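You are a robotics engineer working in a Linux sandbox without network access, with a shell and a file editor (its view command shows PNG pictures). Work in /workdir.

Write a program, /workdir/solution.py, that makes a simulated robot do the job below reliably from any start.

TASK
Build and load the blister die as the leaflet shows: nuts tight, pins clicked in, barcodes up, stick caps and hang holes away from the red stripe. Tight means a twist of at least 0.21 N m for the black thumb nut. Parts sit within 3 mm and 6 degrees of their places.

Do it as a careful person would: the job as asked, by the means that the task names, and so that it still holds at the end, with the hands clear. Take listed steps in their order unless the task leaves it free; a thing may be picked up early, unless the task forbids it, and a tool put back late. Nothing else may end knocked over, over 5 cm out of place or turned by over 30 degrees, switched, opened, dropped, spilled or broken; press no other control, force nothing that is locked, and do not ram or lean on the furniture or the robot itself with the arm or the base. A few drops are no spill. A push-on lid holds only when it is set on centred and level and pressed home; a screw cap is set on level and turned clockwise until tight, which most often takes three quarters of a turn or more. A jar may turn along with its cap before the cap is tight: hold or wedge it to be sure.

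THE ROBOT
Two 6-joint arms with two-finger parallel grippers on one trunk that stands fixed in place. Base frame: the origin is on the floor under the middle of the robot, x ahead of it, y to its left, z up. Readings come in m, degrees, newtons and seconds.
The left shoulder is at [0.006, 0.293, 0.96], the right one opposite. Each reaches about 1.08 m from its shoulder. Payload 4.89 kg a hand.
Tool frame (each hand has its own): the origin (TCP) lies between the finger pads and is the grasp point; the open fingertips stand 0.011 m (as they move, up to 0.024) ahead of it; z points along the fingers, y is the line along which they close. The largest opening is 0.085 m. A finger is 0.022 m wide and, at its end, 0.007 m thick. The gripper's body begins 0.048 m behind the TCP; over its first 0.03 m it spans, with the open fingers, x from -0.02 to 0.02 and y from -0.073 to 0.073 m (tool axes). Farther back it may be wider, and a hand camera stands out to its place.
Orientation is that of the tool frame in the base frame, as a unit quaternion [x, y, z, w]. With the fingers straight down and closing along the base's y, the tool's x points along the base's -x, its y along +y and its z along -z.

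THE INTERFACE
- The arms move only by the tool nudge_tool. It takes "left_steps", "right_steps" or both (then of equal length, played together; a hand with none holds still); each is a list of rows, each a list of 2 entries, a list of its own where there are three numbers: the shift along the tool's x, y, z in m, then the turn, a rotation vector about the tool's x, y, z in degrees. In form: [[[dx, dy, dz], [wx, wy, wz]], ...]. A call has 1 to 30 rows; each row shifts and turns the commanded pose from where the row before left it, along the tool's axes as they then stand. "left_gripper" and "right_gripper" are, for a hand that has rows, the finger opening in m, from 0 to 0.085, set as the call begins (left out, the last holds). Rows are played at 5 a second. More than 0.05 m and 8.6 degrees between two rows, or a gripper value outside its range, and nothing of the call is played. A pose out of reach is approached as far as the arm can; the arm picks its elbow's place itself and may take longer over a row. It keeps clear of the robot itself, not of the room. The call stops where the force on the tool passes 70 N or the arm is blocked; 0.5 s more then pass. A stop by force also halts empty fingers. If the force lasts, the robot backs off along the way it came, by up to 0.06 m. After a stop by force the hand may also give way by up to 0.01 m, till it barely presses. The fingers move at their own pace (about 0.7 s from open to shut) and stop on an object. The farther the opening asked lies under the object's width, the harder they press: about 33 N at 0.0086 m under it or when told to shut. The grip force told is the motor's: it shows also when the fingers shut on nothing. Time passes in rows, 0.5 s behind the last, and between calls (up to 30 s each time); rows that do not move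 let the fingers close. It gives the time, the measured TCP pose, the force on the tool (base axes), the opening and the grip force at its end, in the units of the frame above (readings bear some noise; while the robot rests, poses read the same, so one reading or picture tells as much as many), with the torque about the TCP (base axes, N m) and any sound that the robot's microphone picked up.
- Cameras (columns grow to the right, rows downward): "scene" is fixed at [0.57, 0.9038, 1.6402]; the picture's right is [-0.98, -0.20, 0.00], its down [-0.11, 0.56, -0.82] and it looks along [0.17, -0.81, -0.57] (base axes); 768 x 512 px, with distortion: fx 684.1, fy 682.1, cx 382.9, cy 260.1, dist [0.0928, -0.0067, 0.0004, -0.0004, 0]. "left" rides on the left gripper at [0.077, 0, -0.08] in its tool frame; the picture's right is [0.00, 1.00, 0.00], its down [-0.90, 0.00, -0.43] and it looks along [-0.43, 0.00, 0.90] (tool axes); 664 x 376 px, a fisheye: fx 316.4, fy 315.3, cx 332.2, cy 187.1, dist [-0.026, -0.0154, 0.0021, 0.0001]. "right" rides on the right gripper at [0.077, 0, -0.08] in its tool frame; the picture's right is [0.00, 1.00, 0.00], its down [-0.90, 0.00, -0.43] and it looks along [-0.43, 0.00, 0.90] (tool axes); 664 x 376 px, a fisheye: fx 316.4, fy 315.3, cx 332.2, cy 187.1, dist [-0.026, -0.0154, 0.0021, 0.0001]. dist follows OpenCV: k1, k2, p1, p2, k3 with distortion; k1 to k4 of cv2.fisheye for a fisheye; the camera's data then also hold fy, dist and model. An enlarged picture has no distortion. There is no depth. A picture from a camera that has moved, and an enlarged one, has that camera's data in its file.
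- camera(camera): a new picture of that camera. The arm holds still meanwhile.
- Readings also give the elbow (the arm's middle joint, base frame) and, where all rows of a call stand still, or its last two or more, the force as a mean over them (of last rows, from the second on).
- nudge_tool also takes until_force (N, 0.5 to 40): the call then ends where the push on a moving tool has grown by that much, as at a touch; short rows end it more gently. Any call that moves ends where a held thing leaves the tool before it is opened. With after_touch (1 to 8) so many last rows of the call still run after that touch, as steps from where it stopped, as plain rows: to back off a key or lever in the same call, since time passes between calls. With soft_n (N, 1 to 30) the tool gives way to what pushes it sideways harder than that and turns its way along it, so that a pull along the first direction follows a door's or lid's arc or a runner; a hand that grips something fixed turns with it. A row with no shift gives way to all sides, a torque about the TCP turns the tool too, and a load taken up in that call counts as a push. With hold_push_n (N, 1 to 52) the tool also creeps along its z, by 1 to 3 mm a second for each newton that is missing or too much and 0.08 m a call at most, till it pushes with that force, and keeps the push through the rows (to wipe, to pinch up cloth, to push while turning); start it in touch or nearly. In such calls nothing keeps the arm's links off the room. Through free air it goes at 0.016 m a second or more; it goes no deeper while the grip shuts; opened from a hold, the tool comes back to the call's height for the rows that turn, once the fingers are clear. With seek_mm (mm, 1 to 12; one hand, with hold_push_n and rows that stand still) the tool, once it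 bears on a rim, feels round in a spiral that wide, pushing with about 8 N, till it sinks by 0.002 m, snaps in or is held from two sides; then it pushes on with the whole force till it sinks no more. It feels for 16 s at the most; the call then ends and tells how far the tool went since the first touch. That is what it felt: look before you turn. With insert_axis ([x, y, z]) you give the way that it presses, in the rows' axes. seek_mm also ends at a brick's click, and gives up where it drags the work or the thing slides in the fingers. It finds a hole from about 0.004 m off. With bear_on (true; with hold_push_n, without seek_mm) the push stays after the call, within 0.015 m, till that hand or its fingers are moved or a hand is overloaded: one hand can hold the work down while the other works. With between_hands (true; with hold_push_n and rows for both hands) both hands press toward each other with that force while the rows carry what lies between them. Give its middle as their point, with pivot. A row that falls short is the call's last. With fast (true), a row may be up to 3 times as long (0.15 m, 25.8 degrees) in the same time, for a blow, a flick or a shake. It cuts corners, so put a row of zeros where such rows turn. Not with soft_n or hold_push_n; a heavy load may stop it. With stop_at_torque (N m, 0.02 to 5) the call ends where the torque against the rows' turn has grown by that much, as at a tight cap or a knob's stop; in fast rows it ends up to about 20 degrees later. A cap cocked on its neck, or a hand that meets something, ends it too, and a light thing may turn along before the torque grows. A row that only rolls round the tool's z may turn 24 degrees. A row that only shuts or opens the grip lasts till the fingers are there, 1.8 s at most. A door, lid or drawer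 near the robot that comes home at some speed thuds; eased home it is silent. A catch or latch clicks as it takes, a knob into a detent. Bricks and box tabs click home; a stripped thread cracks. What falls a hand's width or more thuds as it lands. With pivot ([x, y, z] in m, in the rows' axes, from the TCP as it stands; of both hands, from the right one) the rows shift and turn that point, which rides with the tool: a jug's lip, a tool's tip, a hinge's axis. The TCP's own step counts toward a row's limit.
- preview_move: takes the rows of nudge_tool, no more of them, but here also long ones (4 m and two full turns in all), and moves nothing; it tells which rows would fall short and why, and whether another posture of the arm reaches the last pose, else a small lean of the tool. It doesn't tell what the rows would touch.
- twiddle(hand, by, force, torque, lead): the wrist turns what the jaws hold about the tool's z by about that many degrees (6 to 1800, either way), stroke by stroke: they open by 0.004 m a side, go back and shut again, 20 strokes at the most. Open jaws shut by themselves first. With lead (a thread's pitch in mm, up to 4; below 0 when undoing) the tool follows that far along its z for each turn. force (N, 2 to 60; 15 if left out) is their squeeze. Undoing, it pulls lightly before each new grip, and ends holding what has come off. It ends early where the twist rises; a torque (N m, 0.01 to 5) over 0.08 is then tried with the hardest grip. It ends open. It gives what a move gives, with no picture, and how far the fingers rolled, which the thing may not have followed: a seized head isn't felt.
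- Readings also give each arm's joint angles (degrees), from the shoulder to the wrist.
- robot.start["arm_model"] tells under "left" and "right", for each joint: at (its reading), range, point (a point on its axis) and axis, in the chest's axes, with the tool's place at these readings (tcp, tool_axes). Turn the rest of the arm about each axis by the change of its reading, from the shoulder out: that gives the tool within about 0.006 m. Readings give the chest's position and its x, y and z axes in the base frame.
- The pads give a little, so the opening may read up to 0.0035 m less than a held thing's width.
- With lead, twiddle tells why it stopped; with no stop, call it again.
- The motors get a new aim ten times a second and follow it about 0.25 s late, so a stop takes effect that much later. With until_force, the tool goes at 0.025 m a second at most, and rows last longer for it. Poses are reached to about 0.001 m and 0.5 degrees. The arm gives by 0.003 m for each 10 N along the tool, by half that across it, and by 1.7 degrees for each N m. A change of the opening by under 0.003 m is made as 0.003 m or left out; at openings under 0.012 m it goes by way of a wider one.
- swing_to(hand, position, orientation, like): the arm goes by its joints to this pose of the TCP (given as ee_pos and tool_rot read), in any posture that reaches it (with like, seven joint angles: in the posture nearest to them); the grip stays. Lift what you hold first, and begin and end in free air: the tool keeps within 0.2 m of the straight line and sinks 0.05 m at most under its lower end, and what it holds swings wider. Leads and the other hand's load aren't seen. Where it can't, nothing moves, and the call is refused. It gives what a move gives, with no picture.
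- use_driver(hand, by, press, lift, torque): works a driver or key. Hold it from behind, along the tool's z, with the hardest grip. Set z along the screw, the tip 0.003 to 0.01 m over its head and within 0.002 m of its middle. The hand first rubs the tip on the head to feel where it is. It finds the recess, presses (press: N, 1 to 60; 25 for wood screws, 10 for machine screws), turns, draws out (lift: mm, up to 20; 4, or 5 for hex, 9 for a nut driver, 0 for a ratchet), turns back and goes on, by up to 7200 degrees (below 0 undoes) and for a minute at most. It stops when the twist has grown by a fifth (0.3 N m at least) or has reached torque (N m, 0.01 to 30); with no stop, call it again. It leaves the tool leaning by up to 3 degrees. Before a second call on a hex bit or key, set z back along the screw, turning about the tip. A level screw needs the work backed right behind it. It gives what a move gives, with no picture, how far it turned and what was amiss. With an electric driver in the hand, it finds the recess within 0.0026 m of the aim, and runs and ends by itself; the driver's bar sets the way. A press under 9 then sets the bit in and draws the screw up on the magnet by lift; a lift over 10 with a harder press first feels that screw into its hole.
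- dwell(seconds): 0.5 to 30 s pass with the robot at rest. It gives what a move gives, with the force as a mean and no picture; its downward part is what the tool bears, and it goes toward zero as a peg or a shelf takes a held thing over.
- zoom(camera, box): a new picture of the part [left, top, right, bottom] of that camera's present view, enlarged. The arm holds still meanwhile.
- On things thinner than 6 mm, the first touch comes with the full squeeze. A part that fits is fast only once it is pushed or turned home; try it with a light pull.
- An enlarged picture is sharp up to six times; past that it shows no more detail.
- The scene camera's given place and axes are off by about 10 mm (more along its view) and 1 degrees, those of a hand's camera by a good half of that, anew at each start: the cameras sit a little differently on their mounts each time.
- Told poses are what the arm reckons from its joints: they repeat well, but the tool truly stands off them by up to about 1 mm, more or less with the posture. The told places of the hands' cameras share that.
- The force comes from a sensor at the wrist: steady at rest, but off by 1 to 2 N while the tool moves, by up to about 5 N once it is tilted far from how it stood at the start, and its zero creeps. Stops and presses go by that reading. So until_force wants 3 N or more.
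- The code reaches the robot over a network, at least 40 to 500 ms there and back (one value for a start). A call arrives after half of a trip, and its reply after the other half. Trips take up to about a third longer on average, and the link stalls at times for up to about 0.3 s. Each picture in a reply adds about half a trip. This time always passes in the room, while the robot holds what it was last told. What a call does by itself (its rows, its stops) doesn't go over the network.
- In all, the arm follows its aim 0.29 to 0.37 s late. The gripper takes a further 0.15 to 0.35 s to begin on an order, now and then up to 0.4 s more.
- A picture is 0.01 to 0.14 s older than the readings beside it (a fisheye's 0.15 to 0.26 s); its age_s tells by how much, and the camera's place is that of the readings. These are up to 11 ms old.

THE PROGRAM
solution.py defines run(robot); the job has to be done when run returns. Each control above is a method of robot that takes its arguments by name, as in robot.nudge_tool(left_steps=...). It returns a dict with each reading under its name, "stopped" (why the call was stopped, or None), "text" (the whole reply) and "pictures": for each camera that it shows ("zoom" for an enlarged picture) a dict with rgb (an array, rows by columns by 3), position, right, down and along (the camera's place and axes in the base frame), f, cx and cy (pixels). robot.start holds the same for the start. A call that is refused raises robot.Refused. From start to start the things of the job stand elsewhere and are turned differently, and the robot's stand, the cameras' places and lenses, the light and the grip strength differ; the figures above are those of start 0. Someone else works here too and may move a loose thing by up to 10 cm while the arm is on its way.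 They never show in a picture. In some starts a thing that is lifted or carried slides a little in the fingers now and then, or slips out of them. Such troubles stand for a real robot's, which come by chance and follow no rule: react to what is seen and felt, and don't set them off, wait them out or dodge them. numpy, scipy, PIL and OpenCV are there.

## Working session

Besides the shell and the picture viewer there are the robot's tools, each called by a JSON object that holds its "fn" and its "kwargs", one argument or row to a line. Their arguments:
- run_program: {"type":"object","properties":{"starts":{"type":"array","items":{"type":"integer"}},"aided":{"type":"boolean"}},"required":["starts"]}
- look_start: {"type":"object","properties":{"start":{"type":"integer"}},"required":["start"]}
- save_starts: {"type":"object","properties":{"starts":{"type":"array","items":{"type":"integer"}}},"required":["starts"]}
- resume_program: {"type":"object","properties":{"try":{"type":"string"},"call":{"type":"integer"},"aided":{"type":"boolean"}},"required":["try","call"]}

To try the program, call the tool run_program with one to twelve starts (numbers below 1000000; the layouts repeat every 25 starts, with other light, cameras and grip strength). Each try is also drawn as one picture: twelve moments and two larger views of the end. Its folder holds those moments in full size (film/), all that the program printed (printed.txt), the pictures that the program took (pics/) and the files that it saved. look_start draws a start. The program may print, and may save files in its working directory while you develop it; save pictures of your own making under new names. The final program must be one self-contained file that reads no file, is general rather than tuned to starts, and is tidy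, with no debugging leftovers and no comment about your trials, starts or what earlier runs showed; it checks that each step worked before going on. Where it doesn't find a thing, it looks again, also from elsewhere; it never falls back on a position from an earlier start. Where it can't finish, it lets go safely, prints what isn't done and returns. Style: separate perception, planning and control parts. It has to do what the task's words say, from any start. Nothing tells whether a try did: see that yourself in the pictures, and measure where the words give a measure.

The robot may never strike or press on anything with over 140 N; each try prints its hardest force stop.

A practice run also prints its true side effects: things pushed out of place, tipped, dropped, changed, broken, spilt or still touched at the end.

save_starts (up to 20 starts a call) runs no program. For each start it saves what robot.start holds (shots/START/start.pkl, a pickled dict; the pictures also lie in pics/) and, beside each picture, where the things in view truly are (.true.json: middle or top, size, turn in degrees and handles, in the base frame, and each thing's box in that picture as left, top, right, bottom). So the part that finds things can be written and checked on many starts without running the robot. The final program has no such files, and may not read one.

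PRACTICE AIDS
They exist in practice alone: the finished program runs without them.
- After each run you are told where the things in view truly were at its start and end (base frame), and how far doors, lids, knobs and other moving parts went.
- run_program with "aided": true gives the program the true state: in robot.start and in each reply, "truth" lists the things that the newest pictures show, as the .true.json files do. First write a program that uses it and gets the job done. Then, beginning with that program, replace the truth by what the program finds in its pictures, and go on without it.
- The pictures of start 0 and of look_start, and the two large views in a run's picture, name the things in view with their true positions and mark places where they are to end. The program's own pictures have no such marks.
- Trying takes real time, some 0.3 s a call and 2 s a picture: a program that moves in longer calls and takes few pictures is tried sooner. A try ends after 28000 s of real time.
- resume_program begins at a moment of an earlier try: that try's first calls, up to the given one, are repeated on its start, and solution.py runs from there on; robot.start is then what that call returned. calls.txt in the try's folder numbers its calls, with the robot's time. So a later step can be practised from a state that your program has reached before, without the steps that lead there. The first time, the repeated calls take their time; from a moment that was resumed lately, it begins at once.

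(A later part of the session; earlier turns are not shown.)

```bash
cd /workdir/dev; cat src/00_header.py src/10_geometry.py src/20_camera.py src/30_fit.py
```

```text
"""Builds and loads the blister die.

The file has five parts: geometry, perception, planning, control and the job.
Lengths are in metres and angles in degrees, in the robot's base frame.
"""
from contextlib import suppress
from copy import copy
from dataclasses import dataclass, field, replace
from itertools import count, cycle, islice, product

import cv2
import numpy as np
from scipy import ndimage
from scipy.spatial.transform import Rotation


# ----------------------------------------------------------------------------
# Geometry
# ----------------------------------------------------------------------------

MM = 0.001
TABLE = 0.740
UP = np.array([0.0, 0.0, 1.0])
HAND_DOWN = np.diag([-1.0, 1.0, -1.0])


def vec(*values):
    return np.array(values, float)


def mm(*values):
    return vec(*values) * MM


def unit(v):
    return v / np.linalg.norm(v)


def cross(a, b):
    return vec(a[1] * b[2] - a[2] * b[1], a[2] * b[0] - a[0] * b[2], a[0] * b[1] - a[1] * b[0])


def wrap(angle, period=360.0):
    return (angle + period / 2) % period - period / 2


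def heading(angle):
    return vec(np.cos(np.radians(angle)), np.sin(np.radians(angle)), 0.0)


def bearing(v):
    return float(np.degrees(np.arctan2(v[1], v[0])))


def turn(rotvec):
    return Rotation.from_rotvec(rotvec, degrees=True).as_matrix()


def turn_of(R):
    return Rotation.from_matrix(R).as_rotvec(degrees=True)


def spin(angle):
    return turn(UP * angle)


@dataclass(frozen=True, eq=False)
class Pose:
    """A rigid placement; `a @ b` chains two, and `a(points)` maps points."""
    p: np.ndarray
    R: np.ndarray

    @staticmethod
    def level(x, y, z, yaw=0.0):
        return Pose(vec(x, y, z), spin(yaw))

    def __matmul__(self, other):
        return Pose(self.p + self.R @ other.p, self.R @ other.R)

    def __call__(self, points):
        return np.asarray(points) @ self.R.T + self.p

    @property
    def inv(self):
        return Pose(-self.R.T @ self.p, self.R.T)

    @property
    def yaw(self):
        return bearing(self.R[:, 0])

    @property
    def lean(self):
        return float(np.degrees(np.arccos(min(1.0, abs(self.R[2, 2])))))

    @property
    def levelled(self):
        return Pose.level(*self.p, self.yaw)

    def shifted(self, shift):
        return Pose(self.p + shift, self.R)

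    def raised(self, height):
        return self.shifted(UP * height)

    def at_height(self, z):
        return self.raised(z - self.p[2])

    def backed(self, distance):
        return self.shifted(-distance * self.R[:, 2])

    def gap(self, other):
        """Distance and angle to another pose."""
        return np.linalg.norm(self.p - other.p), np.linalg.norm(turn_of(self.R.T @ other.R))


def hand_pose(p, yaw=0.0, tilt=0.0):
    """Fingers down, the camera behind the heading `yaw`, the fingertips swung ahead by `tilt`."""
    return Pose(np.asarray(p, float), spin(yaw) @ turn(vec(0, -tilt, 0)) @ HAND_DOWN)


def box_corners(low, high):
    return np.array([[x, y, z] for x in (low[0], high[0]) for y in (low[1], high[1]) for z in (low[2], high[2])])


@dataclass(frozen=True, eq=False)
class Solid:
    """A body made of boxes, each with its middle, its axes and its half sizes."""
    middles: np.ndarray
    axes: np.ndarray
    halves: np.ndarray

    @staticmethod
    def of(*boxes):
        """From boxes that are given by their low and high corners."""
        low, high = np.moveaxis(np.array(boxes, float).reshape(-1, 2, 3), 1, 0)
        return Solid((low + high) / 2, np.tile(np.eye(3), (len(low), 1, 1)), np.abs(high - low) / 2)

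    @staticmethod
    def union(solids):
        solids = [Solid.of(), *solids]
        return Solid(*(np.concatenate([getattr(s, name) for s in solids]) for name in ("middles", "axes", "halves")))

    def at(self, pose):
        return Solid(pose(self.middles), pose.R @ self.axes, self.halves)

    def grown(self, margin):
        return Solid(self.middles, self.axes, self.halves + margin)

    def shifted(self, shift):
        return Solid(self.middles + shift, self.axes, self.halves)

    def only(self, kept):
        return Solid(self.middles[kept], self.axes[kept], self.halves[kept])

    def near(self, point, radius):
        return self.only(np.linalg.norm(self.middles - point, axis=1) - np.linalg.norm(self.halves, axis=1) < radius)

    def above(self, z):
        return self.only(self.corners[:, 2].reshape(-1, 8).min(1) > z)

    @property
    def corners(self):
        local = self.halves[:, None] * box_corners(-np.ones(3), np.ones(3))
        return (local @ self.axes.swapaxes(1, 2) + self.middles[:, None]).reshape(-1, 3)

    def distance(self, points):
        """How far each point lies outside the body."""
        local = np.einsum("bij,...bi->...bj", self.axes, np.asarray(points)[..., None, :] - self.middles)
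        return (np.abs(local) - self.halves).max(-1).min(-1, initial=1.0)

    def hides(self, points, eye):
        """Whether the body stands between each point, bar its first 2 mm of the way, and the eye."""
        lines = eye - points
        lines /= np.linalg.norm(lines, axis=-1, keepdims=True)
        starts = np.einsum("bij,...bi->...bj", self.axes, points[..., None, :] - self.middles)
        ways = np.einsum("bij,...i->...bj", self.axes, lines) + 1e-12
        crossings = np.stack([(side * self.halves - starts) / ways for side in (-1, 1)])
        return (crossings.max(0).min(-1) > np.maximum(crossings.min(0).max(-1), 2 * MM)).any(-1)

    def top(self, point):
        """The height of the body's top below a point; that of the table where it has none."""
        heights = np.arange(TABLE + 0.5 * MM, point[2], MM)
        inside = self.distance(point * vec(1, 1, 0) + np.outer(heights, UP)) < 0
        return heights[inside].max(initial=TABLE - 0.5 * MM) + 0.5 * MM

    def clearance(self, other):
        """The gap to another body by separating axes; negative where they overlap."""
        apart = other.middles[None] - self.middles[:, None]
        spans = [np.einsum("bij,bj->bi", np.abs(s.axes), s.halves) for s in (self, other)]
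        rough = (np.abs(apart) - spans[0][:, None] - spans[1][None]).max(-1)
        a, b = np.nonzero(rough < 0.03)
        mine, theirs = self.axes[a].swapaxes(1, 2), other.axes[b].swapaxes(1, 2)
        crossed = np.cross(mine[:, :, None], theirs[:, None]).reshape(-1, 9, 3)
        crossed /= np.maximum(np.linalg.norm(crossed, axis=2, keepdims=True), 1e-6)
        ways = np.concatenate([mine, theirs, crossed], 1)
        gaps = (np.abs(ways @ apart[a, b][..., None]) - np.abs(ways @ self.axes[a]) @ self.halves[a][..., None]
                - np.abs(ways @ other.axes[b]) @ other.halves[b][..., None])[..., 0]
        gaps[np.linalg.norm(ways, axis=2) < 0.5] = -1.0
        return float(gaps.max(1, initial=-1.0).min(initial=0.03))


def fingertip(opening):
    """How far the fingertips stand ahead of the tool centre point; they swing on links."""
    return -0.0329 + np.sqrt(0.0572 ** 2 - (opening / 2 - 0.0053) ** 2)


HAND_BOXES_IN_VIEW = 8


def hand_boxes(opening, margin=0.0):
    """The hand as boxes (low and high corner) in the tool frame: fingers first, then body, camera and wrist."""
    inner, tip = opening / 2, fingertip(opening)
    finger = [((-0.011, inner, tip - 0.038), (0.011, inner + 0.0075, tip)),
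              ((-0.0075, inner + 0.007, tip - 0.040), (0.0075, inner + 0.0135, tip - 0.006)),
              ((-0.0135, max(0.0, inner - 0.003), tip - 0.058), (0.0135, inner + 0.029, tip - 0.040)),
              ((-0.0195, 0.0, -0.095), (0.0195, min(0.073, 0.055 + 0.45 * inner), tip - 0.058))]
    boxes = [(vec(*low), vec(*high)) for low, high in finger]
    boxes += [(vec(low[0], -high[1], low[2]), vec(high[0], -low[1], high[2])) for low, high in finger]
    boxes += [(vec(-0.038, -0.040, -0.30), vec(0.038, 0.040, -0.085)),
              (vec(0.038, -0.020, -0.125), vec(0.103, 0.020, -0.072)),
              (vec(-0.060, -0.018, -0.125), vec(-0.038, 0.018, -0.078))]
    return [(low - margin, high + margin) for low, high in boxes]


# ----------------------------------------------------------------------------
# Perception: pictures
# ----------------------------------------------------------------------------

def contrast(a, b):
    return (a - b) / (a + b + 16.0)


# Each cue: how it is got from red, green and blue, and the least fall over two pixels that counts as an edge.
CUES = {
    "red": (lambda r, g, b: contrast(r, g), 0.02),
    "yellow": (lambda r, g, b: contrast((r + g) / 2, b), 0.03),
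    "light": (lambda r, g, b: np.log(r + g + b + 40.0), 0.04),
    "white": (lambda r, g, b: np.log(np.minimum(r, b) + 14.0), 0.04),
}


def sample(image, pixels):
    pixels = pixels.astype(np.float32)
    return cv2.remap(image, pixels[..., 0], pixels[..., 1], cv2.INTER_LINEAR, borderMode=cv2.BORDER_REPLICATE)


class Picture:
    """An enlarged (pinhole) hand-camera picture, with the place it was taken from."""

    def __init__(self, data, lens, opening):
        self.rgb = data["rgb"]
        self.f, self.centre = data["f"], vec(data["cx"], data["cy"])
        self.lens, self.opening = lens, opening
        self.tool = Lens.told_pose(data) @ lens.told.inv
        self.cache = {}

    def cue(self, name):
        if name not in self.cache:
            smooth = cv2.GaussianBlur(self.rgb * self.lens.gains, (0, 0), max(0.7, self.f / 1400))
            self.cache[name] = CUES[name][0](*cv2.split(smooth))
        return self.cache[name]

    def shows(self, pixels):
        """Whether these pixels lie in the picture and aren't hidden by the hand."""
        if "clear" not in self.cache:
            clear = np.zeros(self.rgb.shape[:2], np.uint8)
            clear[2:-2, 2:-2] = 1
            for low, high in hand_boxes(self.opening, margin=1.5 * MM)[:HAND_BOXES_IN_VIEW]:
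                corners = self.project(box_corners(low, high), self.lens.mount)
                cv2.fillConvexPoly(clear, cv2.convexHull(np.clip(corners, -3e4, 3e4).astype(np.int32)), 0)
            self.cache["clear"] = clear
        clear = self.cache["clear"]
        u, v = np.moveaxis(np.clip(np.rint(pixels), 0, vec(*clear.shape[::-1]) - 1).astype(int), -1, 0)
        return clear[v, u] > 0

    @property
    def pose(self):
        return self.tool @ self.lens.mount

    def project(self, points, pose=None):
        q = (pose or self.pose).inv(points)
        return q[..., :2] / np.maximum(q[..., 2:], 1e-4) * self.f + self.centre

    def on_plane(self, pixels, z):
        pixels = (np.asarray(pixels, float) - self.centre) / self.f
        pose = self.pose
        rays = np.concatenate([pixels, np.ones_like(pixels[..., :1])], -1) @ pose.R.T
        return pose.p + rays * ((z - pose.p[2]) / rays[..., 2:])


class Lens:
    """A hand camera: its told mount, the mount found by calibration, its colour cast and its fisheye."""
    MAT_COLOUR = vec(0.755, 1.0, 0.80)

    def __init__(self, start, side):
        data, model = start["pictures"][side], start["arm_model"][side]
        axes = Rotation.from_matrix(np.array(model["tool_axes"]).T).as_matrix()
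        self.told = Pose(np.array(start[side + "_ee_pos"]), axes).inv @ self.told_pose(data)
        self.mount, self.gains = self.told, np.ones(3, np.float32)
        self.focal, self.centre = vec(data["f"], data["fy"]), vec(data["cx"], data["cy"])
        self.dist, self.size = np.asarray(data["dist"]), vec(*data["rgb"].shape[1::-1])

    @staticmethod
    def told_pose(data):
        axes = np.stack([data["right"], data["down"], data["along"]], 1)
        return Pose(np.array(data["position"]), Rotation.from_matrix(axes).as_matrix())

    def balance(self, picture):
        """Takes the colour cast from a picture that mostly shows the green mat."""
        colours = cv2.blur(picture.rgb, (5, 5))[60:420:4, 40:-40:4].reshape(-1, 3) + 1.0
        ratios = colours / colours[:, 1:2]
        greener = ratios[ratios[:, 0] <= np.median(ratios[:, 0])]
        self.gains = (self.MAT_COLOUR / np.median(greener, 0)).astype(np.float32)

    def box_round(self, tool, points, least=56):
        """The square part of the fisheye view that shows `points` when the hand is at `tool`."""
        q = (tool @ self.mount).inv(np.atleast_2d(points))
        r = np.maximum(np.hypot(q[:, 0], q[:, 1]), 1e-9)
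        theta = np.arctan2(r, q[:, 2])
        bent = theta * np.polyval([*self.dist[::-1], 1.0], theta ** 2)
        pixels = q[:, :2] * (bent / r)[:, None] * self.focal + self.centre
        low, high = pixels.min(0), pixels.max(0)
        half = np.minimum(max((high - low).max(), least), self.size) / 2
        middle = np.clip((low + high) / 2, half, self.size - half)
        return [int(round(v)) for v in (*(middle - half), *(middle + half))]


# ----------------------------------------------------------------------------
# Perception: fitting a part's edges to pictures
# ----------------------------------------------------------------------------

@dataclass
class Edges:
    """Points on edges, each with its edge's direction and the way out of the side where `cue` is high."""
    cue: str
    points: np.ndarray
    along: np.ndarray
    outward: np.ndarray

    def only(self, kept):
        return Edges(self.cue, self.points[kept], self.along[kept], self.outward[kept])

    def rising(self, cue):
        """The same edges with another cue, which is high on the outside."""
        return Edges(cue, self.points, self.along, -self.outward)


def line_edges(cue, a, b, outward, step=2 * MM, trim=1 * MM):
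    length = np.linalg.norm(b - a)
    places = np.linspace(trim, length - trim, max(3, int(length / step)))[:, None]
    along = np.tile(unit(b - a), (len(places), 1))
    return Edges(cue, a + places * along, along, np.tile(outward, (len(places), 1)))


def rectangle_edges(cue, middle, size, step=2 * MM):
    """A level rectangle with the cue high inside it."""
    x, y = vec(size[0] / 2, 0, 0), vec(0, size[1] / 2, 0)
    return [line_edges(cue, middle + out - side, middle + out + side, unit(out), min(step, np.linalg.norm(side) / 4))
            for out, side in ((x, y), (-x, y), (y, x), (-y, x))]


def circle_edges(cue, middle, radius, samples=24, inward=False):
    angles = np.arange(samples) * 2 * np.pi / samples
    out = np.stack([np.cos(angles), np.sin(angles), 0 * angles], 1)
    return Edges(cue, middle + radius * out, np.cross(UP, out), -out if inward else out)


def flank_edges(cue, start, end, radius, eye):
    """The two sides of a cylinder round the x axis, as seen from `eye`."""
    middle, half = np.arctan2(eye[2], eye[1]), np.arccos(min(1.0, radius / np.hypot(eye[1], eye[2])))
    sides = [vec(0, np.cos(middle + a), np.sin(middle + a)) for a in (-half, half)]
    return [line_edges(cue, vec(start, 0, 0) + radius * out, vec(end, 0, 0) + radius * out, out) for out in sides]


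def band_edges(cue, place, radius, eye, samples=16):
    """The near side of a ring round the x axis, where the cue falls along x."""
    angles = np.arctan2(eye[2], eye[1]) + np.linspace(-1.0, 1.0, samples)
    out = np.stack([0 * angles, np.cos(angles), np.sin(angles)], 1)
    ahead = np.tile(vec(1, 0, 0), (samples, 1))
    return Edges(cue, place * ahead + radius * out, np.cross(ahead, out), ahead)


def silhouette(cue, corners, eye, step):
    """The outline of the convex solid with these corners, as seen from `eye`."""
    middle = corners.mean(0)
    view = unit(middle - eye)
    across = np.linalg.svd(view[None])[2][1:]
    flat = (corners - eye) @ across.T / ((corners - eye) @ view)[:, None]
    ring = corners[cv2.convexHull(flat.astype(np.float32), returnPoints=False)[:, 0]]
    sides = np.roll(ring, -1, 0) - ring
    ends = np.cumsum(np.linalg.norm(np.cross(sides, view), axis=1))
    places = np.arange(step / 2, ends[-1], step)
    side = np.searchsorted(ends, places)
    points = ring[side] + sides[side] * (1 - (ends[side] - places) / np.diff(ends, prepend=0)[side])[:, None]
    along = sides[side] / np.linalg.norm(sides[side], axis=1, keepdims=True)
    outward = np.cross(along, view)
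    outward *= np.sign(((points - middle) * outward).sum(1, keepdims=True))
    return Edges(cue, points, along, outward)


def turned_corners(profile, samples=32):
    """Corners of a solid of revolution about the x axis; `profile` lists (place, radius) in mm."""
    angles = np.arange(samples) * 2 * np.pi / samples
    rings = [np.stack([np.full(samples, place), r * np.cos(angles), r * np.sin(angles)], 1) for place, r in profile]
    return np.concatenate(rings) * MM


@dataclass
class Matches:
    """Model points with the picture lines on which their edges were found."""
    picture: Picture
    points: np.ndarray
    normals: np.ndarray
    offsets: np.ndarray
    found: np.ndarray

    def misses(self, pose, camera=None):
        """How far, in pixels, the model at `pose` lies from the edges found."""
        pixels = self.picture.project(pose(self.points[self.found]), camera)
        return (pixels * self.normals[self.found]).sum(1) - self.offsets[self.found]


def match_edges(picture, pose, edges, search):
    """Looks across each edge, `search` metres either way, for the steepest fall of its cue."""
    depth = picture.pose.inv(pose.p)[2]
    reach = int(np.clip(search * picture.f / max(depth, 0.05), 3, 80)) + 2
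    steps = np.arange(-reach, reach + 1, dtype=float)
    rows = []
    for edge in edges:
        pixels = picture.project(pose(edge.points))
        along = picture.project(pose(edge.points + 1e-4 * edge.along)) - pixels
        along /= np.maximum(np.linalg.norm(along, axis=1, keepdims=True), 1e-9)
        normals = along[:, ::-1] * vec(1, -1)
        out = picture.project(pose(edge.points + 1e-4 * edge.outward)) - pixels
        normals *= np.where((normals * out).sum(1) < 0, -1, 1)[:, None]
        seen = picture.shows(pixels)
        if not seen.any():
            continue
        pixels, normals, along = pixels[seen], normals[seen], along[seen]
        track = pixels[:, None] + steps[None, :, None] * normals[:, None]
        image, least = picture.cue(edge.cue), CUES[edge.cue][1]
        profile = sum(sample(image, track + side * along[:, None]) for side in (-1.5, 0, 1.5)) / 3
        fall = (profile[:, :-2] - profile[:, 2:]) * picture.shows(track[:, 1:-1])
        best = np.argmax((fall * (1 - 0.5 * (steps[1:-1] / reach) ** 2))[:, 1:-1], 1) + 1
        before, peak, after = (fall[np.arange(len(best)), best + k] for k in (-1, 0, 1))
        shift = np.clip(0.5 * (before - after) / np.minimum(before - 2 * peak + after, -1e-9), -1, 1)
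        offsets = (pixels * normals).sum(1) + steps[best + 1] + shift
        rows.append((edge.points[seen], normals, offsets, peak > least / max(1.0, picture.f / 1200)))
    if not rows:
        return Matches(picture, np.zeros((0, 3)), np.zeros((0, 2)), np.zeros(0), np.zeros(0, bool))
    return Matches(picture, *(np.concatenate(column) for column in zip(*rows)))


def robust_solve(misses, unknowns, scale, prior=None):
    """Gauss-Newton on `misses(x)` that gives little weight to those beyond `scale`."""
    x, step = np.zeros(unknowns), 0.01
    prior = np.diag(1e-3 + (np.zeros(unknowns) if prior is None else np.asarray(prior)))
    base = misses(x)
    slopes = np.stack([(misses(step * e) - base) / step for e in np.eye(unknowns)], 1)
    for width in scale * vec(3, 2, 1.5, 1, 1, 1):
        now = base + slopes @ x
        weighted = slopes / (1 + (now / width) ** 2)[:, None] ** 2
        x = x - np.linalg.solve(weighted.T @ slopes + prior, weighted.T @ now + prior @ x)
    return x


LEVEL = np.eye(6)[[0, 1, 5]]
LEVEL_ANY_HEIGHT = np.eye(6)[[0, 1, 2, 5]]
LENGTHWISE = np.eye(6)[[0]]
IN_THE_GRIP = np.eye(6)[[0, 2, 4]]
ANY_WAY_BUT_ROLL = np.eye(6)[[0, 1, 2, 4, 5]]


def nudged(pose, change):
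    """The pose after a shift (mm) and a turn (degrees) in its own axes."""
    return pose @ Pose(change[:3] * MM, turn(change[3:]))


def fit_edges(pictures, pose, outline, freedom=LEVEL, search=6 * MM, tolerance=0.6 * MM):
    """Moves `pose` within `freedom` till `outline(eye)` lies on the pictures' edges.

    Returns the pose and the share of the visible outline that was found there."""
    share = 0.0
    for width in np.geomspace(search, 1.0 * MM, 5):
        matches = [match_edges(p, pose, outline(pose.inv(p.pose.p)), width) for p in pictures]
        scales = [m.picture.pose.inv(pose.p)[2] / m.picture.f / MM for m in matches]
        if sum(m.found.sum() for m in matches) < 4 * len(freedom):
            return pose, 0.0

        def misses(x, start=pose):
            moved = nudged(start, x @ freedom)
            return np.concatenate([m.misses(moved) * s for m, s in zip(matches, scales)])

        x = robust_solve(misses, len(freedom), 0.45 * width / MM, np.full(len(freedom), 0.02))
        share = (np.abs(misses(x)) < max(tolerance / MM, 1.7 * max(scales))).sum() / sum(len(m.found) for m in matches)
        pose = nudged(pose, x @ freedom)
    return pose, share


def fit_uncalibrated(picture, pose, outline):
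    """Fits a level part in a picture from a camera that may stand some centimetres off along its view."""
    best = (pose, 0.0)
    for off in mm(0, -14, 14, -28, 28, -42, 42):
        if best[1] < 0.85:
            place, _ = fit_edges([picture], pose.shifted(off * picture.pose.R[:, 2]), outline, LEVEL, 16 * MM)
            best = max(best, fit_edges([picture], place, outline, LEVEL_ANY_HEIGHT, 5 * MM), key=lambda fit: fit[1])
    return best


def calibrate(lens, pictures, pose, outline):
    """Finds the camera's true mount from pictures of one level part.

    Returns the part's pose, and how far at most four in five of the pictures then show it from there."""
    for _ in range(2):
        fits = [(picture, *fit_uncalibrated(picture, pose, outline)) for picture in pictures]
        matches = [match_edges(picture, place, outline(place.inv(picture.pose.p)), 1.5 * MM)
                   for picture, place, share in fits if share > 0.6]
        if len(matches) < 5:
            return pose, np.inf
        for scale in (30.0, 4.0, 1.0, 0.7):
            def misses(x):
                mount, place = nudged(lens.mount, x[:6]), nudged(pose, x[6:] @ LEVEL)
                return np.concatenate([m.misses(place, m.picture.tool @ mount) for m in matches])

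            x = robust_solve(misses, 9, scale)
            lens.mount, pose = nudged(lens.mount, x[:6]), nudged(pose, x[6:] @ LEVEL)
    fits = [fit_edges([picture], pose, outline) for picture in pictures]
    gaps = sorted(place.gap(pose)[0] if share > 0.6 else np.inf for place, share in fits)
    return pose, gaps[int(0.8 * (len(gaps) - 1))]
```

```bash
cd /workdir/dev; cat src/35_parts.py src/40_find.py
```

```text
# ----------------------------------------------------------------------------
# Perception: what the die and its parts look like
#
# The die's origin lies on the base plate, midway between the studs; its x axis points away from the red stripe,
# and so does each part's in the finished die. Flat parts have their origin in the middle of the top face, round
# ones on their axis. A pin's x axis runs from the shank to the tip, its origin is at the shoulder.
# ----------------------------------------------------------------------------

STUDS = [mm(0, -104, 0), mm(0, 104, 0)]
NESTS = [mm(0, -35.8, 0), mm(0, 35.8, 0)]
PIN_HOLES = [mm(81.8, -35.8, 0), mm(81.8, 35.8, 0), mm(45, 0, 0),
             mm(-45, -71.6, 0), mm(-45, 0, 0), mm(-45, 71.6, 0)]
RACK_PLACE = Pose.level(*mm(-155.55, 0, 0))             # where the pin rack is laid out; it is loose and may slide
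RACK_HOLES = [mm(0, y, 0) for y in range(-90, 91, 36)]

UPRIGHT = Pose(mm(0, 0, 0), turn(vec(0, -90, 0)))        # stands the x axis up
PIN_HEAD = turned_corners([(0, 5.9), (12.5, 5.9), (18.8, 3.2)])
PIN_MIDDLE = mm(8.5, 0, 0)
PIN_SHANK = turned_corners([(-8, 1.6), (-6, 2.7), (0, 2.7)])
NUT_HEAD = turned_corners([(-7.5, 13.8), (6.5, 13.8)])


def die_outline(eye):
    plate = rectangle_edges("red", mm(5.7, 0, -0.6), mm(180, 236), 5 * MM)
    holes = [circle_edges("light", hole, 3.25 * MM, 12, inward=True) for hole in RACK_PLACE(RACK_HOLES)]
    rack = [line_edges("red", mm(-175.5, -109, 0), mm(-175.5, 109, 0), vec(-1, 0, 0), 5 * MM)] * int(eye[0] > -0.17)
    return rectangle_edges("red", mm(-77.5, 0, 0.45), mm(6.4, 119.5)) + plate[:1] + plate[2:] + holes + rack


def rack_outline(eye):
    holes = [circle_edges("light", hole, 3.25 * MM, 12, inward=True) for hole in RACK_HOLES]
    return holes + [silhouette("red", box_corners(mm(-20, -109, -12), mm(20, 109, 0)), eye, 4 * MM)]


def board_outline(eye):
    edges = rectangle_edges("red", mm(-79, 0, 0), mm(5.9, 120.2), 4 * MM)
    for nest in NESTS:
        edges += rectangle_edges("red", nest, mm(134.4, 50.7), 4 * MM)
    edges += [circle_edges("light", hole, 4.3 * MM, 16, inward=True) for hole in STUDS]
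    return edges + [circle_edges("light", hole, 3.05 * MM, 8, inward=True) for hole in PIN_HOLES]


def bar_outline(eye):
    rim = silhouette("red", box_corners(mm(-75, -12.2, -24), mm(75, 12.2, 0)), eye, 4 * MM)
    lit = rim.points[:, 2] > -0.1 * MM
    return [rim.only(lit), rim.only(~lit).rising("light")]


def riser_outline(eye):
    return bar_outline(eye) + [circle_edges("light", mm(x, 0, 0), 4.2 * MM, 20, inward=True) for x in (-55, 0, 55)]


def nut_outline(eye):
    return [circle_edges("light", mm(0, 0, 0), 6.2 * MM, 32), circle_edges("red", mm(0, 0, 0), 13.8 * MM, 32)]


def upturned_nut_outline(eye):
    return [silhouette("light", UPRIGHT(NUT_HEAD), eye, 2 * MM).rising("light")]


def nut_on_rim_outline(eye):
    return [silhouette("light", NUT_HEAD, eye, 2 * MM).rising("light")]


def pin_outline(eye):
    shank = silhouette("red", PIN_SHANK, eye, 1 * MM)
    bare = shank.points[:, 0] < min(-1.0 * MM, -5.9 * MM * eye[0] / np.hypot(eye[1], eye[2]))
    return [silhouette("yellow", PIN_HEAD, eye, 1.7 * MM), silhouette("red", PIN_HEAD, eye, 1.9 * MM),
            shank.only(bare)]


def blister_outline(eye):
    return (rectangle_edges("white", mm(0, 0, 0), mm(134, 50), 4 * MM)
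            + rectangle_edges("red", mm(0, 0, 0), mm(134.4, 50.4), 8 * MM))


def stick_outline(eye):
    return (flank_edges("yellow", -19 * MM, 20 * MM, 12.5 * MM, eye)
            + flank_edges("red", 26 * MM, 51 * MM, 11.6 * MM, eye)
            + flank_edges("white", -51 * MM, -39 * MM, 12.3 * MM, eye)
            + [band_edges("yellow", 20.7 * MM, 12.4 * MM, eye), band_edges("light", 24 * MM, 11.8 * MM, eye)])


def card_outline(eye):
    edge = rectangle_edges("white", mm(0, 0, 0), mm(150.5, 58.5), 3 * MM)
    band = rectangle_edges("yellow", mm(50.4, 0, 0), mm(18, 56), 2 * MM)
    return edge + band[:2]


def standing_pin_outline(eye):
    return [silhouette("yellow", UPRIGHT(PIN_HEAD), eye, 1.2 * MM)]


def stray_pin_outline(eye):
    return [silhouette("yellow", PIN_HEAD, eye, 1.2 * MM)]


def round_solid(low, high, radius):
    """An upright cylinder, made of three boxes."""
    slat = Solid.of((vec(-0.87 * radius, -radius / 2, low), vec(0.87 * radius, radius / 2, high)))
    return Solid.union(slat.at(Pose.level(0, 0, 0, yaw)) for yaw in (0, 60, 120))


@dataclass(frozen=True)
class Patch:
    """The patch of colour that gives a part away: its middle, length and width in mm, and the way it runs."""
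    colour: str
    middle: tuple
    length: float
    width: float
    yaw: float = 0.0


@dataclass(frozen=True, eq=False)
class Kind:
    name: str
    count: int
    outline: object
    solid: Solid
    height: float               # of the origin over the surface that the part lies on
    period: float               # the turn about z after which it is the same; 0 if it is round
    patch: Patch = None
    perch: Solid = None         # the block that it is laid out on, if any
    rolls: bool = False
    small: bool = False
    good: float = 0.62          # the least share of its outline that has to be found
    proper: "Kind" = None       # the kind that it is when it lies as it was laid out, if that is another
    righted: "Kind" = None      # of an upset part: the kind that a quarter turn makes of it,
    release: Pose = None        # and the pose at which it is let go for that, in the frame of what it becomes

    @property
    def family(self):
        return self.proper or self


DIE = Kind("base plate", 1, die_outline, Solid.union(
    [Solid.of((mm(-84.5, -118, -12), mm(96, 118, 0)), (mm(-12, -137, -12), mm(12, 137, -4)))]
    + [Solid.of((at + mm(-4, -4, 0), at + mm(4, 4, 45)), (at + mm(-59, -4, 0), at + mm(59, 4, 9))) for at in STUDS]),
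    12 * MM, 360, Patch("red", (-77.5, 0, 0), 120, 6, 90), good=0.45)
RACK = Kind("pin rack", 1, rack_outline, Solid.of((mm(-20.3, -109.5, -12), mm(20.3, 109.5, 0))), 12 * MM, 180)
BOARD = Kind("nest board", 1, board_outline, Solid.of(
    (mm(-84, -118, -10), mm(96, -53.8, 0)), (mm(-84, -17.8, -10), mm(96, 17.8, 0)),
    (mm(-84, 53.8, -10), mm(96, 118, 0)), (mm(-84, -118, -10), mm(-60, 118, 0)), (mm(60, -118, -10), mm(96, 118, 0))),
    10 * MM, 360, Patch("red", (-79, 0, 0), 120, 6, 90), perch=Solid.of(
        (mm(-3, -80, -30), mm(13, 80, -10)),
        (mm(-67, -93, -30), mm(78, -77, -10)), (mm(-67, 77, -30), mm(78, 93, -10))))
RISER = Kind("riser bar", 2, riser_outline, Solid.of((mm(-75, -12, -24), mm(75, 12, 0))),
             24 * MM, 180, Patch("brown", (0, 0, -6), 150, 30))
CARD = Kind("card", 2, card_outline, Solid.of((mm(-75, -29, -1), mm(75, 29, 0))),
            0.7 * MM, 360, Patch("yellow", (50.4, 0, 0), 58, 18, 90),
            perch=Solid.of((mm(-51.5, -16.5, -18.7), mm(51.5, 16.5, -0.7))), good=0.7)
BLISTER = Kind("blister", 2, blister_outline, Solid.of(
    (mm(-67, -25, -1), mm(67, 25, 0)), (mm(-58, -17, -31), mm(58, 17, 0))), 31 * MM, 180, good=0.75)
STICK = Kind("glue stick", 2, stick_outline, Solid.of((mm(-52.5, -12, -12), mm(52.5, 12, 12))),
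             12 * MM, 360, Patch("yellow", (-3, 0, 7), 47, 24), rolls=True)
NUT = Kind("thumb nut", 2, nut_outline, round_solid(-16 * MM, 0.0, 14 * MM),
           16 * MM, 0, Patch("yellow", (0, 0, 0), 11, 11), small=True)
PIN = Kind("guide pin", 6, pin_outline, Solid.of(
    (mm(0, -6, -6), mm(13, 6, 6)), (mm(13, -4.5, -4.5), mm(19, 4.5, 4.5)), (mm(-8, -3, -3), mm(0, 3, 3))),
    6 * MM, 360, Patch("yellow", (8.5, 0, 0), 18, 11), rolls=True, small=True)
STANDING_PIN = Kind("standing guide pin", 6, standing_pin_outline, Solid.union(
    [round_solid(0.0, 19 * MM, 6 * MM), Solid.of((mm(-2.7, -2.7, -8), mm(2.7, 2.7, 0)))]),
    0.0, 0, small=True, good=0.5, proper=PIN)
STRAY_PIN = Kind("stray guide pin", 6, stray_pin_outline, PIN.solid, 6 * MM, 360, small=True, good=0.45, proper=PIN)
TIPPED_RISER = replace(RISER, name="tipped riser bar", outline=bar_outline, proper=RISER, righted=RISER,
                       release=Pose(mm(0, 12, -24), turn(vec(50, 0, 0))) @ Pose.level(*mm(0, 12, 24)))
NUT_ON_RIM = Kind("thumb nut on its rim", 2, nut_on_rim_outline,
                  round_solid(-8 * MM, 8 * MM, 14 * MM).at(UPRIGHT), 14 * MM, 360,
                  Patch("black", (0, 0, 0), 28, 20, 90), rolls=True, small=True, proper=NUT, righted=NUT,
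                  release=UPRIGHT.inv.raised(-8 * MM))
UPTURNED_NUT = Kind("flipped thumb nut", 2, upturned_nut_outline, round_solid(-8 * MM, 8 * MM, 14 * MM), 8 * MM, 0,
                    Patch("black", (0, 0, 0), 28, 25), small=True, proper=NUT, righted=NUT_ON_RIM,
                    release=UPRIGHT.inv)
BUILT_DIE = Solid.of((mm(-84.5, -118, 0), mm(96, 118, 68)))
PLAIN_KINDS = [BOARD, RISER, CARD, STICK, BLISTER, NUT]         # one picture tells these, wherever they lie
LOOSE_KINDS = PLAIN_KINDS + [PIN]
UPSET_KINDS = [TIPPED_RISER, NUT_ON_RIM, UPTURNED_NUT]          # how a part may lie after a fall

# ----------------------------------------------------------------------------
# Perception: finding parts in a picture
# ----------------------------------------------------------------------------

# Each colour: its masks from the red, yellow and light cues, a loose one and a strict one.
COLOURS = {
    "red": lambda red, yellow, light: [red > 0.26],
    "brown": lambda red, yellow, light: [(red > least) & (red < 0.3) & (yellow < most)
                                         for least, most in ((0.05, 0.16), (0.08, 0.23))],
    "yellow": lambda red, yellow, light: [(yellow > least) & (red < 0.24) for least in (0.17, 0.32)],
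    "black": lambda red, yellow, light: [(light < np.percentile(light, 70) - darker) & (abs(red) < 0.07)
                                         for darker in (0.2, 0.5, 0.9)],
}


def colour_patches(picture, colour):
    """The pixels of each patch of one colour."""
    key = colour + " patches"
    if key not in picture.cache:
        picture.cache[key] = []
        for mask in COLOURS[colour](*map(picture.cue, ("red", "yellow", "light"))):
            labels, _ = ndimage.label(cv2.morphologyEx(mask.astype(np.uint8), cv2.MORPH_CLOSE, np.ones((3, 3))))
            for label, box in enumerate(ndimage.find_objects(labels), 1):
                pixels = np.argwhere(labels[box] == label)[:, ::-1] + (box[1].start, box[0].start)
                if len(pixels) > 20:
                    picture.cache[key].append(pixels[::1 + len(pixels) // 2000])
    return picture.cache[key]


def patch_guesses(picture, kind, z):
    """For each patch that may be the kind's, the poses at height `z` that would put it there."""
    patch = kind.patch
    for pixels in colour_patches(picture, patch.colour):
        points = picture.on_plane(pixels, z + patch.middle[2] * MM)
        spread, axes = np.linalg.eigh(np.cov(points[:, :2].T))
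        width, length = np.sqrt(12 * np.maximum(spread, 0)) / MM
        if 0.5 < length / patch.length < 1.6 and 0.5 < width / patch.width < 1.8:
            yaws = {0: [0], 180: [0], 360: [0, 180]}[kind.period]
            yaws += [60, 120, 240, 300] * (kind.small and kind.rolls)
            unseen = (patch.length - length) / 2 * MM * vec(*axes[:, 1], 0)
            middles = points.mean(0) + np.outer([0, -1, 1] if patch.length - length > 12 else [0], unseen)
            yield [Pose(middle, spin(bearing(axes[:, 1]) - patch.yaw + yaw)) @ Pose.level(*-mm(*patch.middle))
                   for middle in middles for yaw in yaws]


def rectangle_guesses(picture, kind, z, cell=2 * MM, half=170):
    """Places where a pale rectangle of the kind's size may lie, from a top view that is turned step by step."""
    middle = picture.on_plane(picture.centre + vec(0, -60), z)
    a, b = np.rint(kind.solid.halves[0, :2] / cell).astype(int)
    grid = np.stack([*np.mgrid[-half:half, -half:half], np.zeros((2 * half, 2 * half))], -1) * cell
    pixels = picture.project(middle + grid)
    view = sample(cv2.blur(picture.cue("white"), (3, 3)), pixels)
    peaks = []
    for yaw in range(0, 180, 3):
        turned = cv2.warpAffine(view, cv2.getRotationMatrix2D((half, half), -yaw, 1), view.shape)
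        rise = [np.tanh(12 * np.gradient(turned, axis=axis)) for axis in (0, 1)]
        ends, sides = cv2.blur(rise[0], (2 * b, 1)), cv2.blur(rise[1], (1, 2 * a))
        edges = np.stack([np.roll(ends, a, 0), -np.roll(ends, -a, 0), np.roll(sides, b, 1), -np.roll(sides, -b, 1)])
        score = edges.mean(0) + 0.5 * edges.min(0)
        for i, j in np.argwhere((score > 0.55) & (score == cv2.dilate(score, np.ones((15, 15))))):
            peaks.append((score[i, j], Pose(middle, spin(yaw)) @ Pose.level(*grid[i, j])))
    kept = []
    for _, pose in sorted(peaks, key=lambda peak: -peak[0]):
        if all(pose.gap(other)[0] > 30 * MM for other in kept):
            kept.append(pose)
    return [[pose] for pose in kept[:6]]


@dataclass
class Fit:
    pose: Pose
    share: float                # of the outline in sight, how much was found
    sight: float                # of the whole outline, how much is in sight

    @property
    def merit(self):
        return self.share * min(1.0, self.sight / 0.55)


def uncovered(outline, cover):
    """An outline without what `cover`, given in the part's frame, hides of it."""
    return lambda eye: [edges.only(~cover.hides(edges.points, eye)) for edges in outline(eye)]


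def in_sight(picture, kind, pose, cover=Solid.of()):
    """The share of a part's outline that lies in the picture and is hidden neither by the hand nor by `cover`."""
    points = pose(np.concatenate([edges.points for edges in kind.outline(pose.inv(picture.pose.p))]))
    return (picture.shows(picture.project(points)) & ~cover.hides(points, picture.pose.p)).mean()


def fit_part(picture, kind, pose, search, freedom=LEVEL, cover=Solid.of()):
    """Fits a part near `pose`."""
    if kind.period == 0:
        freedom = freedom[freedom[:, 5] == 0]
    pose, share = fit_edges([picture], pose, uncovered(kind.outline, cover.at(pose.inv)), freedom, search)
    return Fit(pose, share, in_sight(picture, kind, pose, cover))


def fit_load(picture, kind, pose, squeeze):
    """Where a held part is: at `pose`, unless it has clearly slid. `squeeze` is the share left of its width."""
    def outline(eye):
        return [replace(edges, points=edges.points * vec(1, squeeze, 1)) for edges in kind.outline(eye)]

    slid, slid_share = fit_edges([picture], pose, outline, LENGTHWISE, 5 * MM)
    sagged, sagged_share = max((fit_edges([picture], pose.raised(-sag * MM), outline, IN_THE_GRIP, 5 * MM)
                                for sag in ((0,) if kind.small else (0, 7, 14))), key=lambda fit: fit[1])
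    if sagged_share > max(0.75, slid_share + 0.3):
        return sagged
    return slid if slid_share > 0.75 and slid.gap(pose)[0] > 1.5 * MM else pose


def find_parts(picture, kind, z, allowed):
    """The fits of all parts of a kind that lie level at height `z` and at `allowed` places."""
    found = []
    for guesses in (patch_guesses if kind.patch else rectangle_guesses)(picture, kind, z):
        guesses = [guess for guess in guesses if allowed(guess)]
        if guesses and all(fit.pose.gap(guess)[0] > 7 * MM for fit in found for guess in guesses):
            fits = [fit_part(picture, kind, guess, (3 if kind.small else 8) * MM) for guess in guesses]
            best = max(fits, key=lambda fit: fit.merit)
            if best.merit > kind.good:
                found.append(best)
    return found


def find_die(picture):
    """The base plate's rough pose in a picture from a camera that isn't calibrated yet, or None."""
    best, least, z, view = None, 0.6, TABLE + DIE.height, picture.pose.R[:, 2]
    for guesses in patch_guesses(picture, DIE, z):
        for guess in guesses:
            pose, share = fit_uncalibrated(picture, guess, DIE.outline)
            merit = Fit(pose, share, in_sight(picture, DIE, pose)).merit
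            if merit > least:
                best, least = pose.shifted(view * (z - pose.p[2]) / view[2]), merit
    return best


STRAY_HEIGHTS = TABLE + np.arange(4, 66, 0.5) * MM


def brass_lines(picture, known):
    """The lines of sight, as points at the stray heights, to spots like a pin's head that lie on nothing `known`."""
    yellow, pixel = picture.cue("yellow"), (picture.pose.p[2] - TABLE - 20 * MM) / picture.f
    wide, narrow = (np.ones((int(size * MM / pixel) | 1,) * 2, np.uint8) for size in (24, 3.5))
    brass = (cv2.morphologyEx(yellow, cv2.MORPH_TOPHAT, wide) > 0.12) & (yellow > 0.27) & (picture.cue("red") < 0.31)
    brass = brass.astype(np.uint8)
    for corners in picture.project(known.corners).reshape(-1, 8, 2):
        cv2.fillConvexPoly(brass, cv2.convexHull(np.clip(corners, -3e4, 3e4).astype(np.int32)), 0)
    labels, spots = ndimage.label(cv2.morphologyEx(brass, cv2.MORPH_OPEN, narrow))
    lines = []
    for pixels in (np.argwhere(labels == label)[:, ::-1] for label in range(1, spots + 1)):
        spread = np.linalg.eigvalsh(np.cov(picture.on_plane(pixels, TABLE + 20 * MM)[:, :2].T))
        width, length = np.sqrt(12 * np.maximum(spread, 0)) / MM
        if width > 4 and 8 < length < 28 and picture.shows(pixels).mean() > 0.7:
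            lines.append(np.array([picture.on_plane(pixels.mean(0), z) for z in STRAY_HEIGHTS]))
    return lines


def crosses(line, other):
    """Whether two lines of sight may lead to the same pin."""
    return np.linalg.norm(line - other, axis=1).min() < 6 * MM


def fit_stray_pin(pictures, middle, cover):
    """The pose of a pin whose head lies about `middle` and may point any way, and the share of its outline found."""
    aims = [(0, 89), (0, -89)] + list(product(range(0, 360, 45), (0, -40, 40)))
    guesses = [Pose(middle, spin(yaw) @ turn(vec(0, -pitch, 0))) @ Pose.level(*-PIN_MIDDLE) for yaw, pitch in aims]

    def fitted(pose, search):
        return fit_edges(pictures, pose, uncovered(STRAY_PIN.outline, cover.at(pose.inv)), ANY_WAY_BUT_ROLL, search)

    rough = sorted((fitted(guess, 3 * MM) for guess in guesses), key=lambda fit: -fit[1])
    return max((fitted(pose, 1.5 * MM) for pose, _ in rough[:4]), key=lambda fit: fit[1])
```

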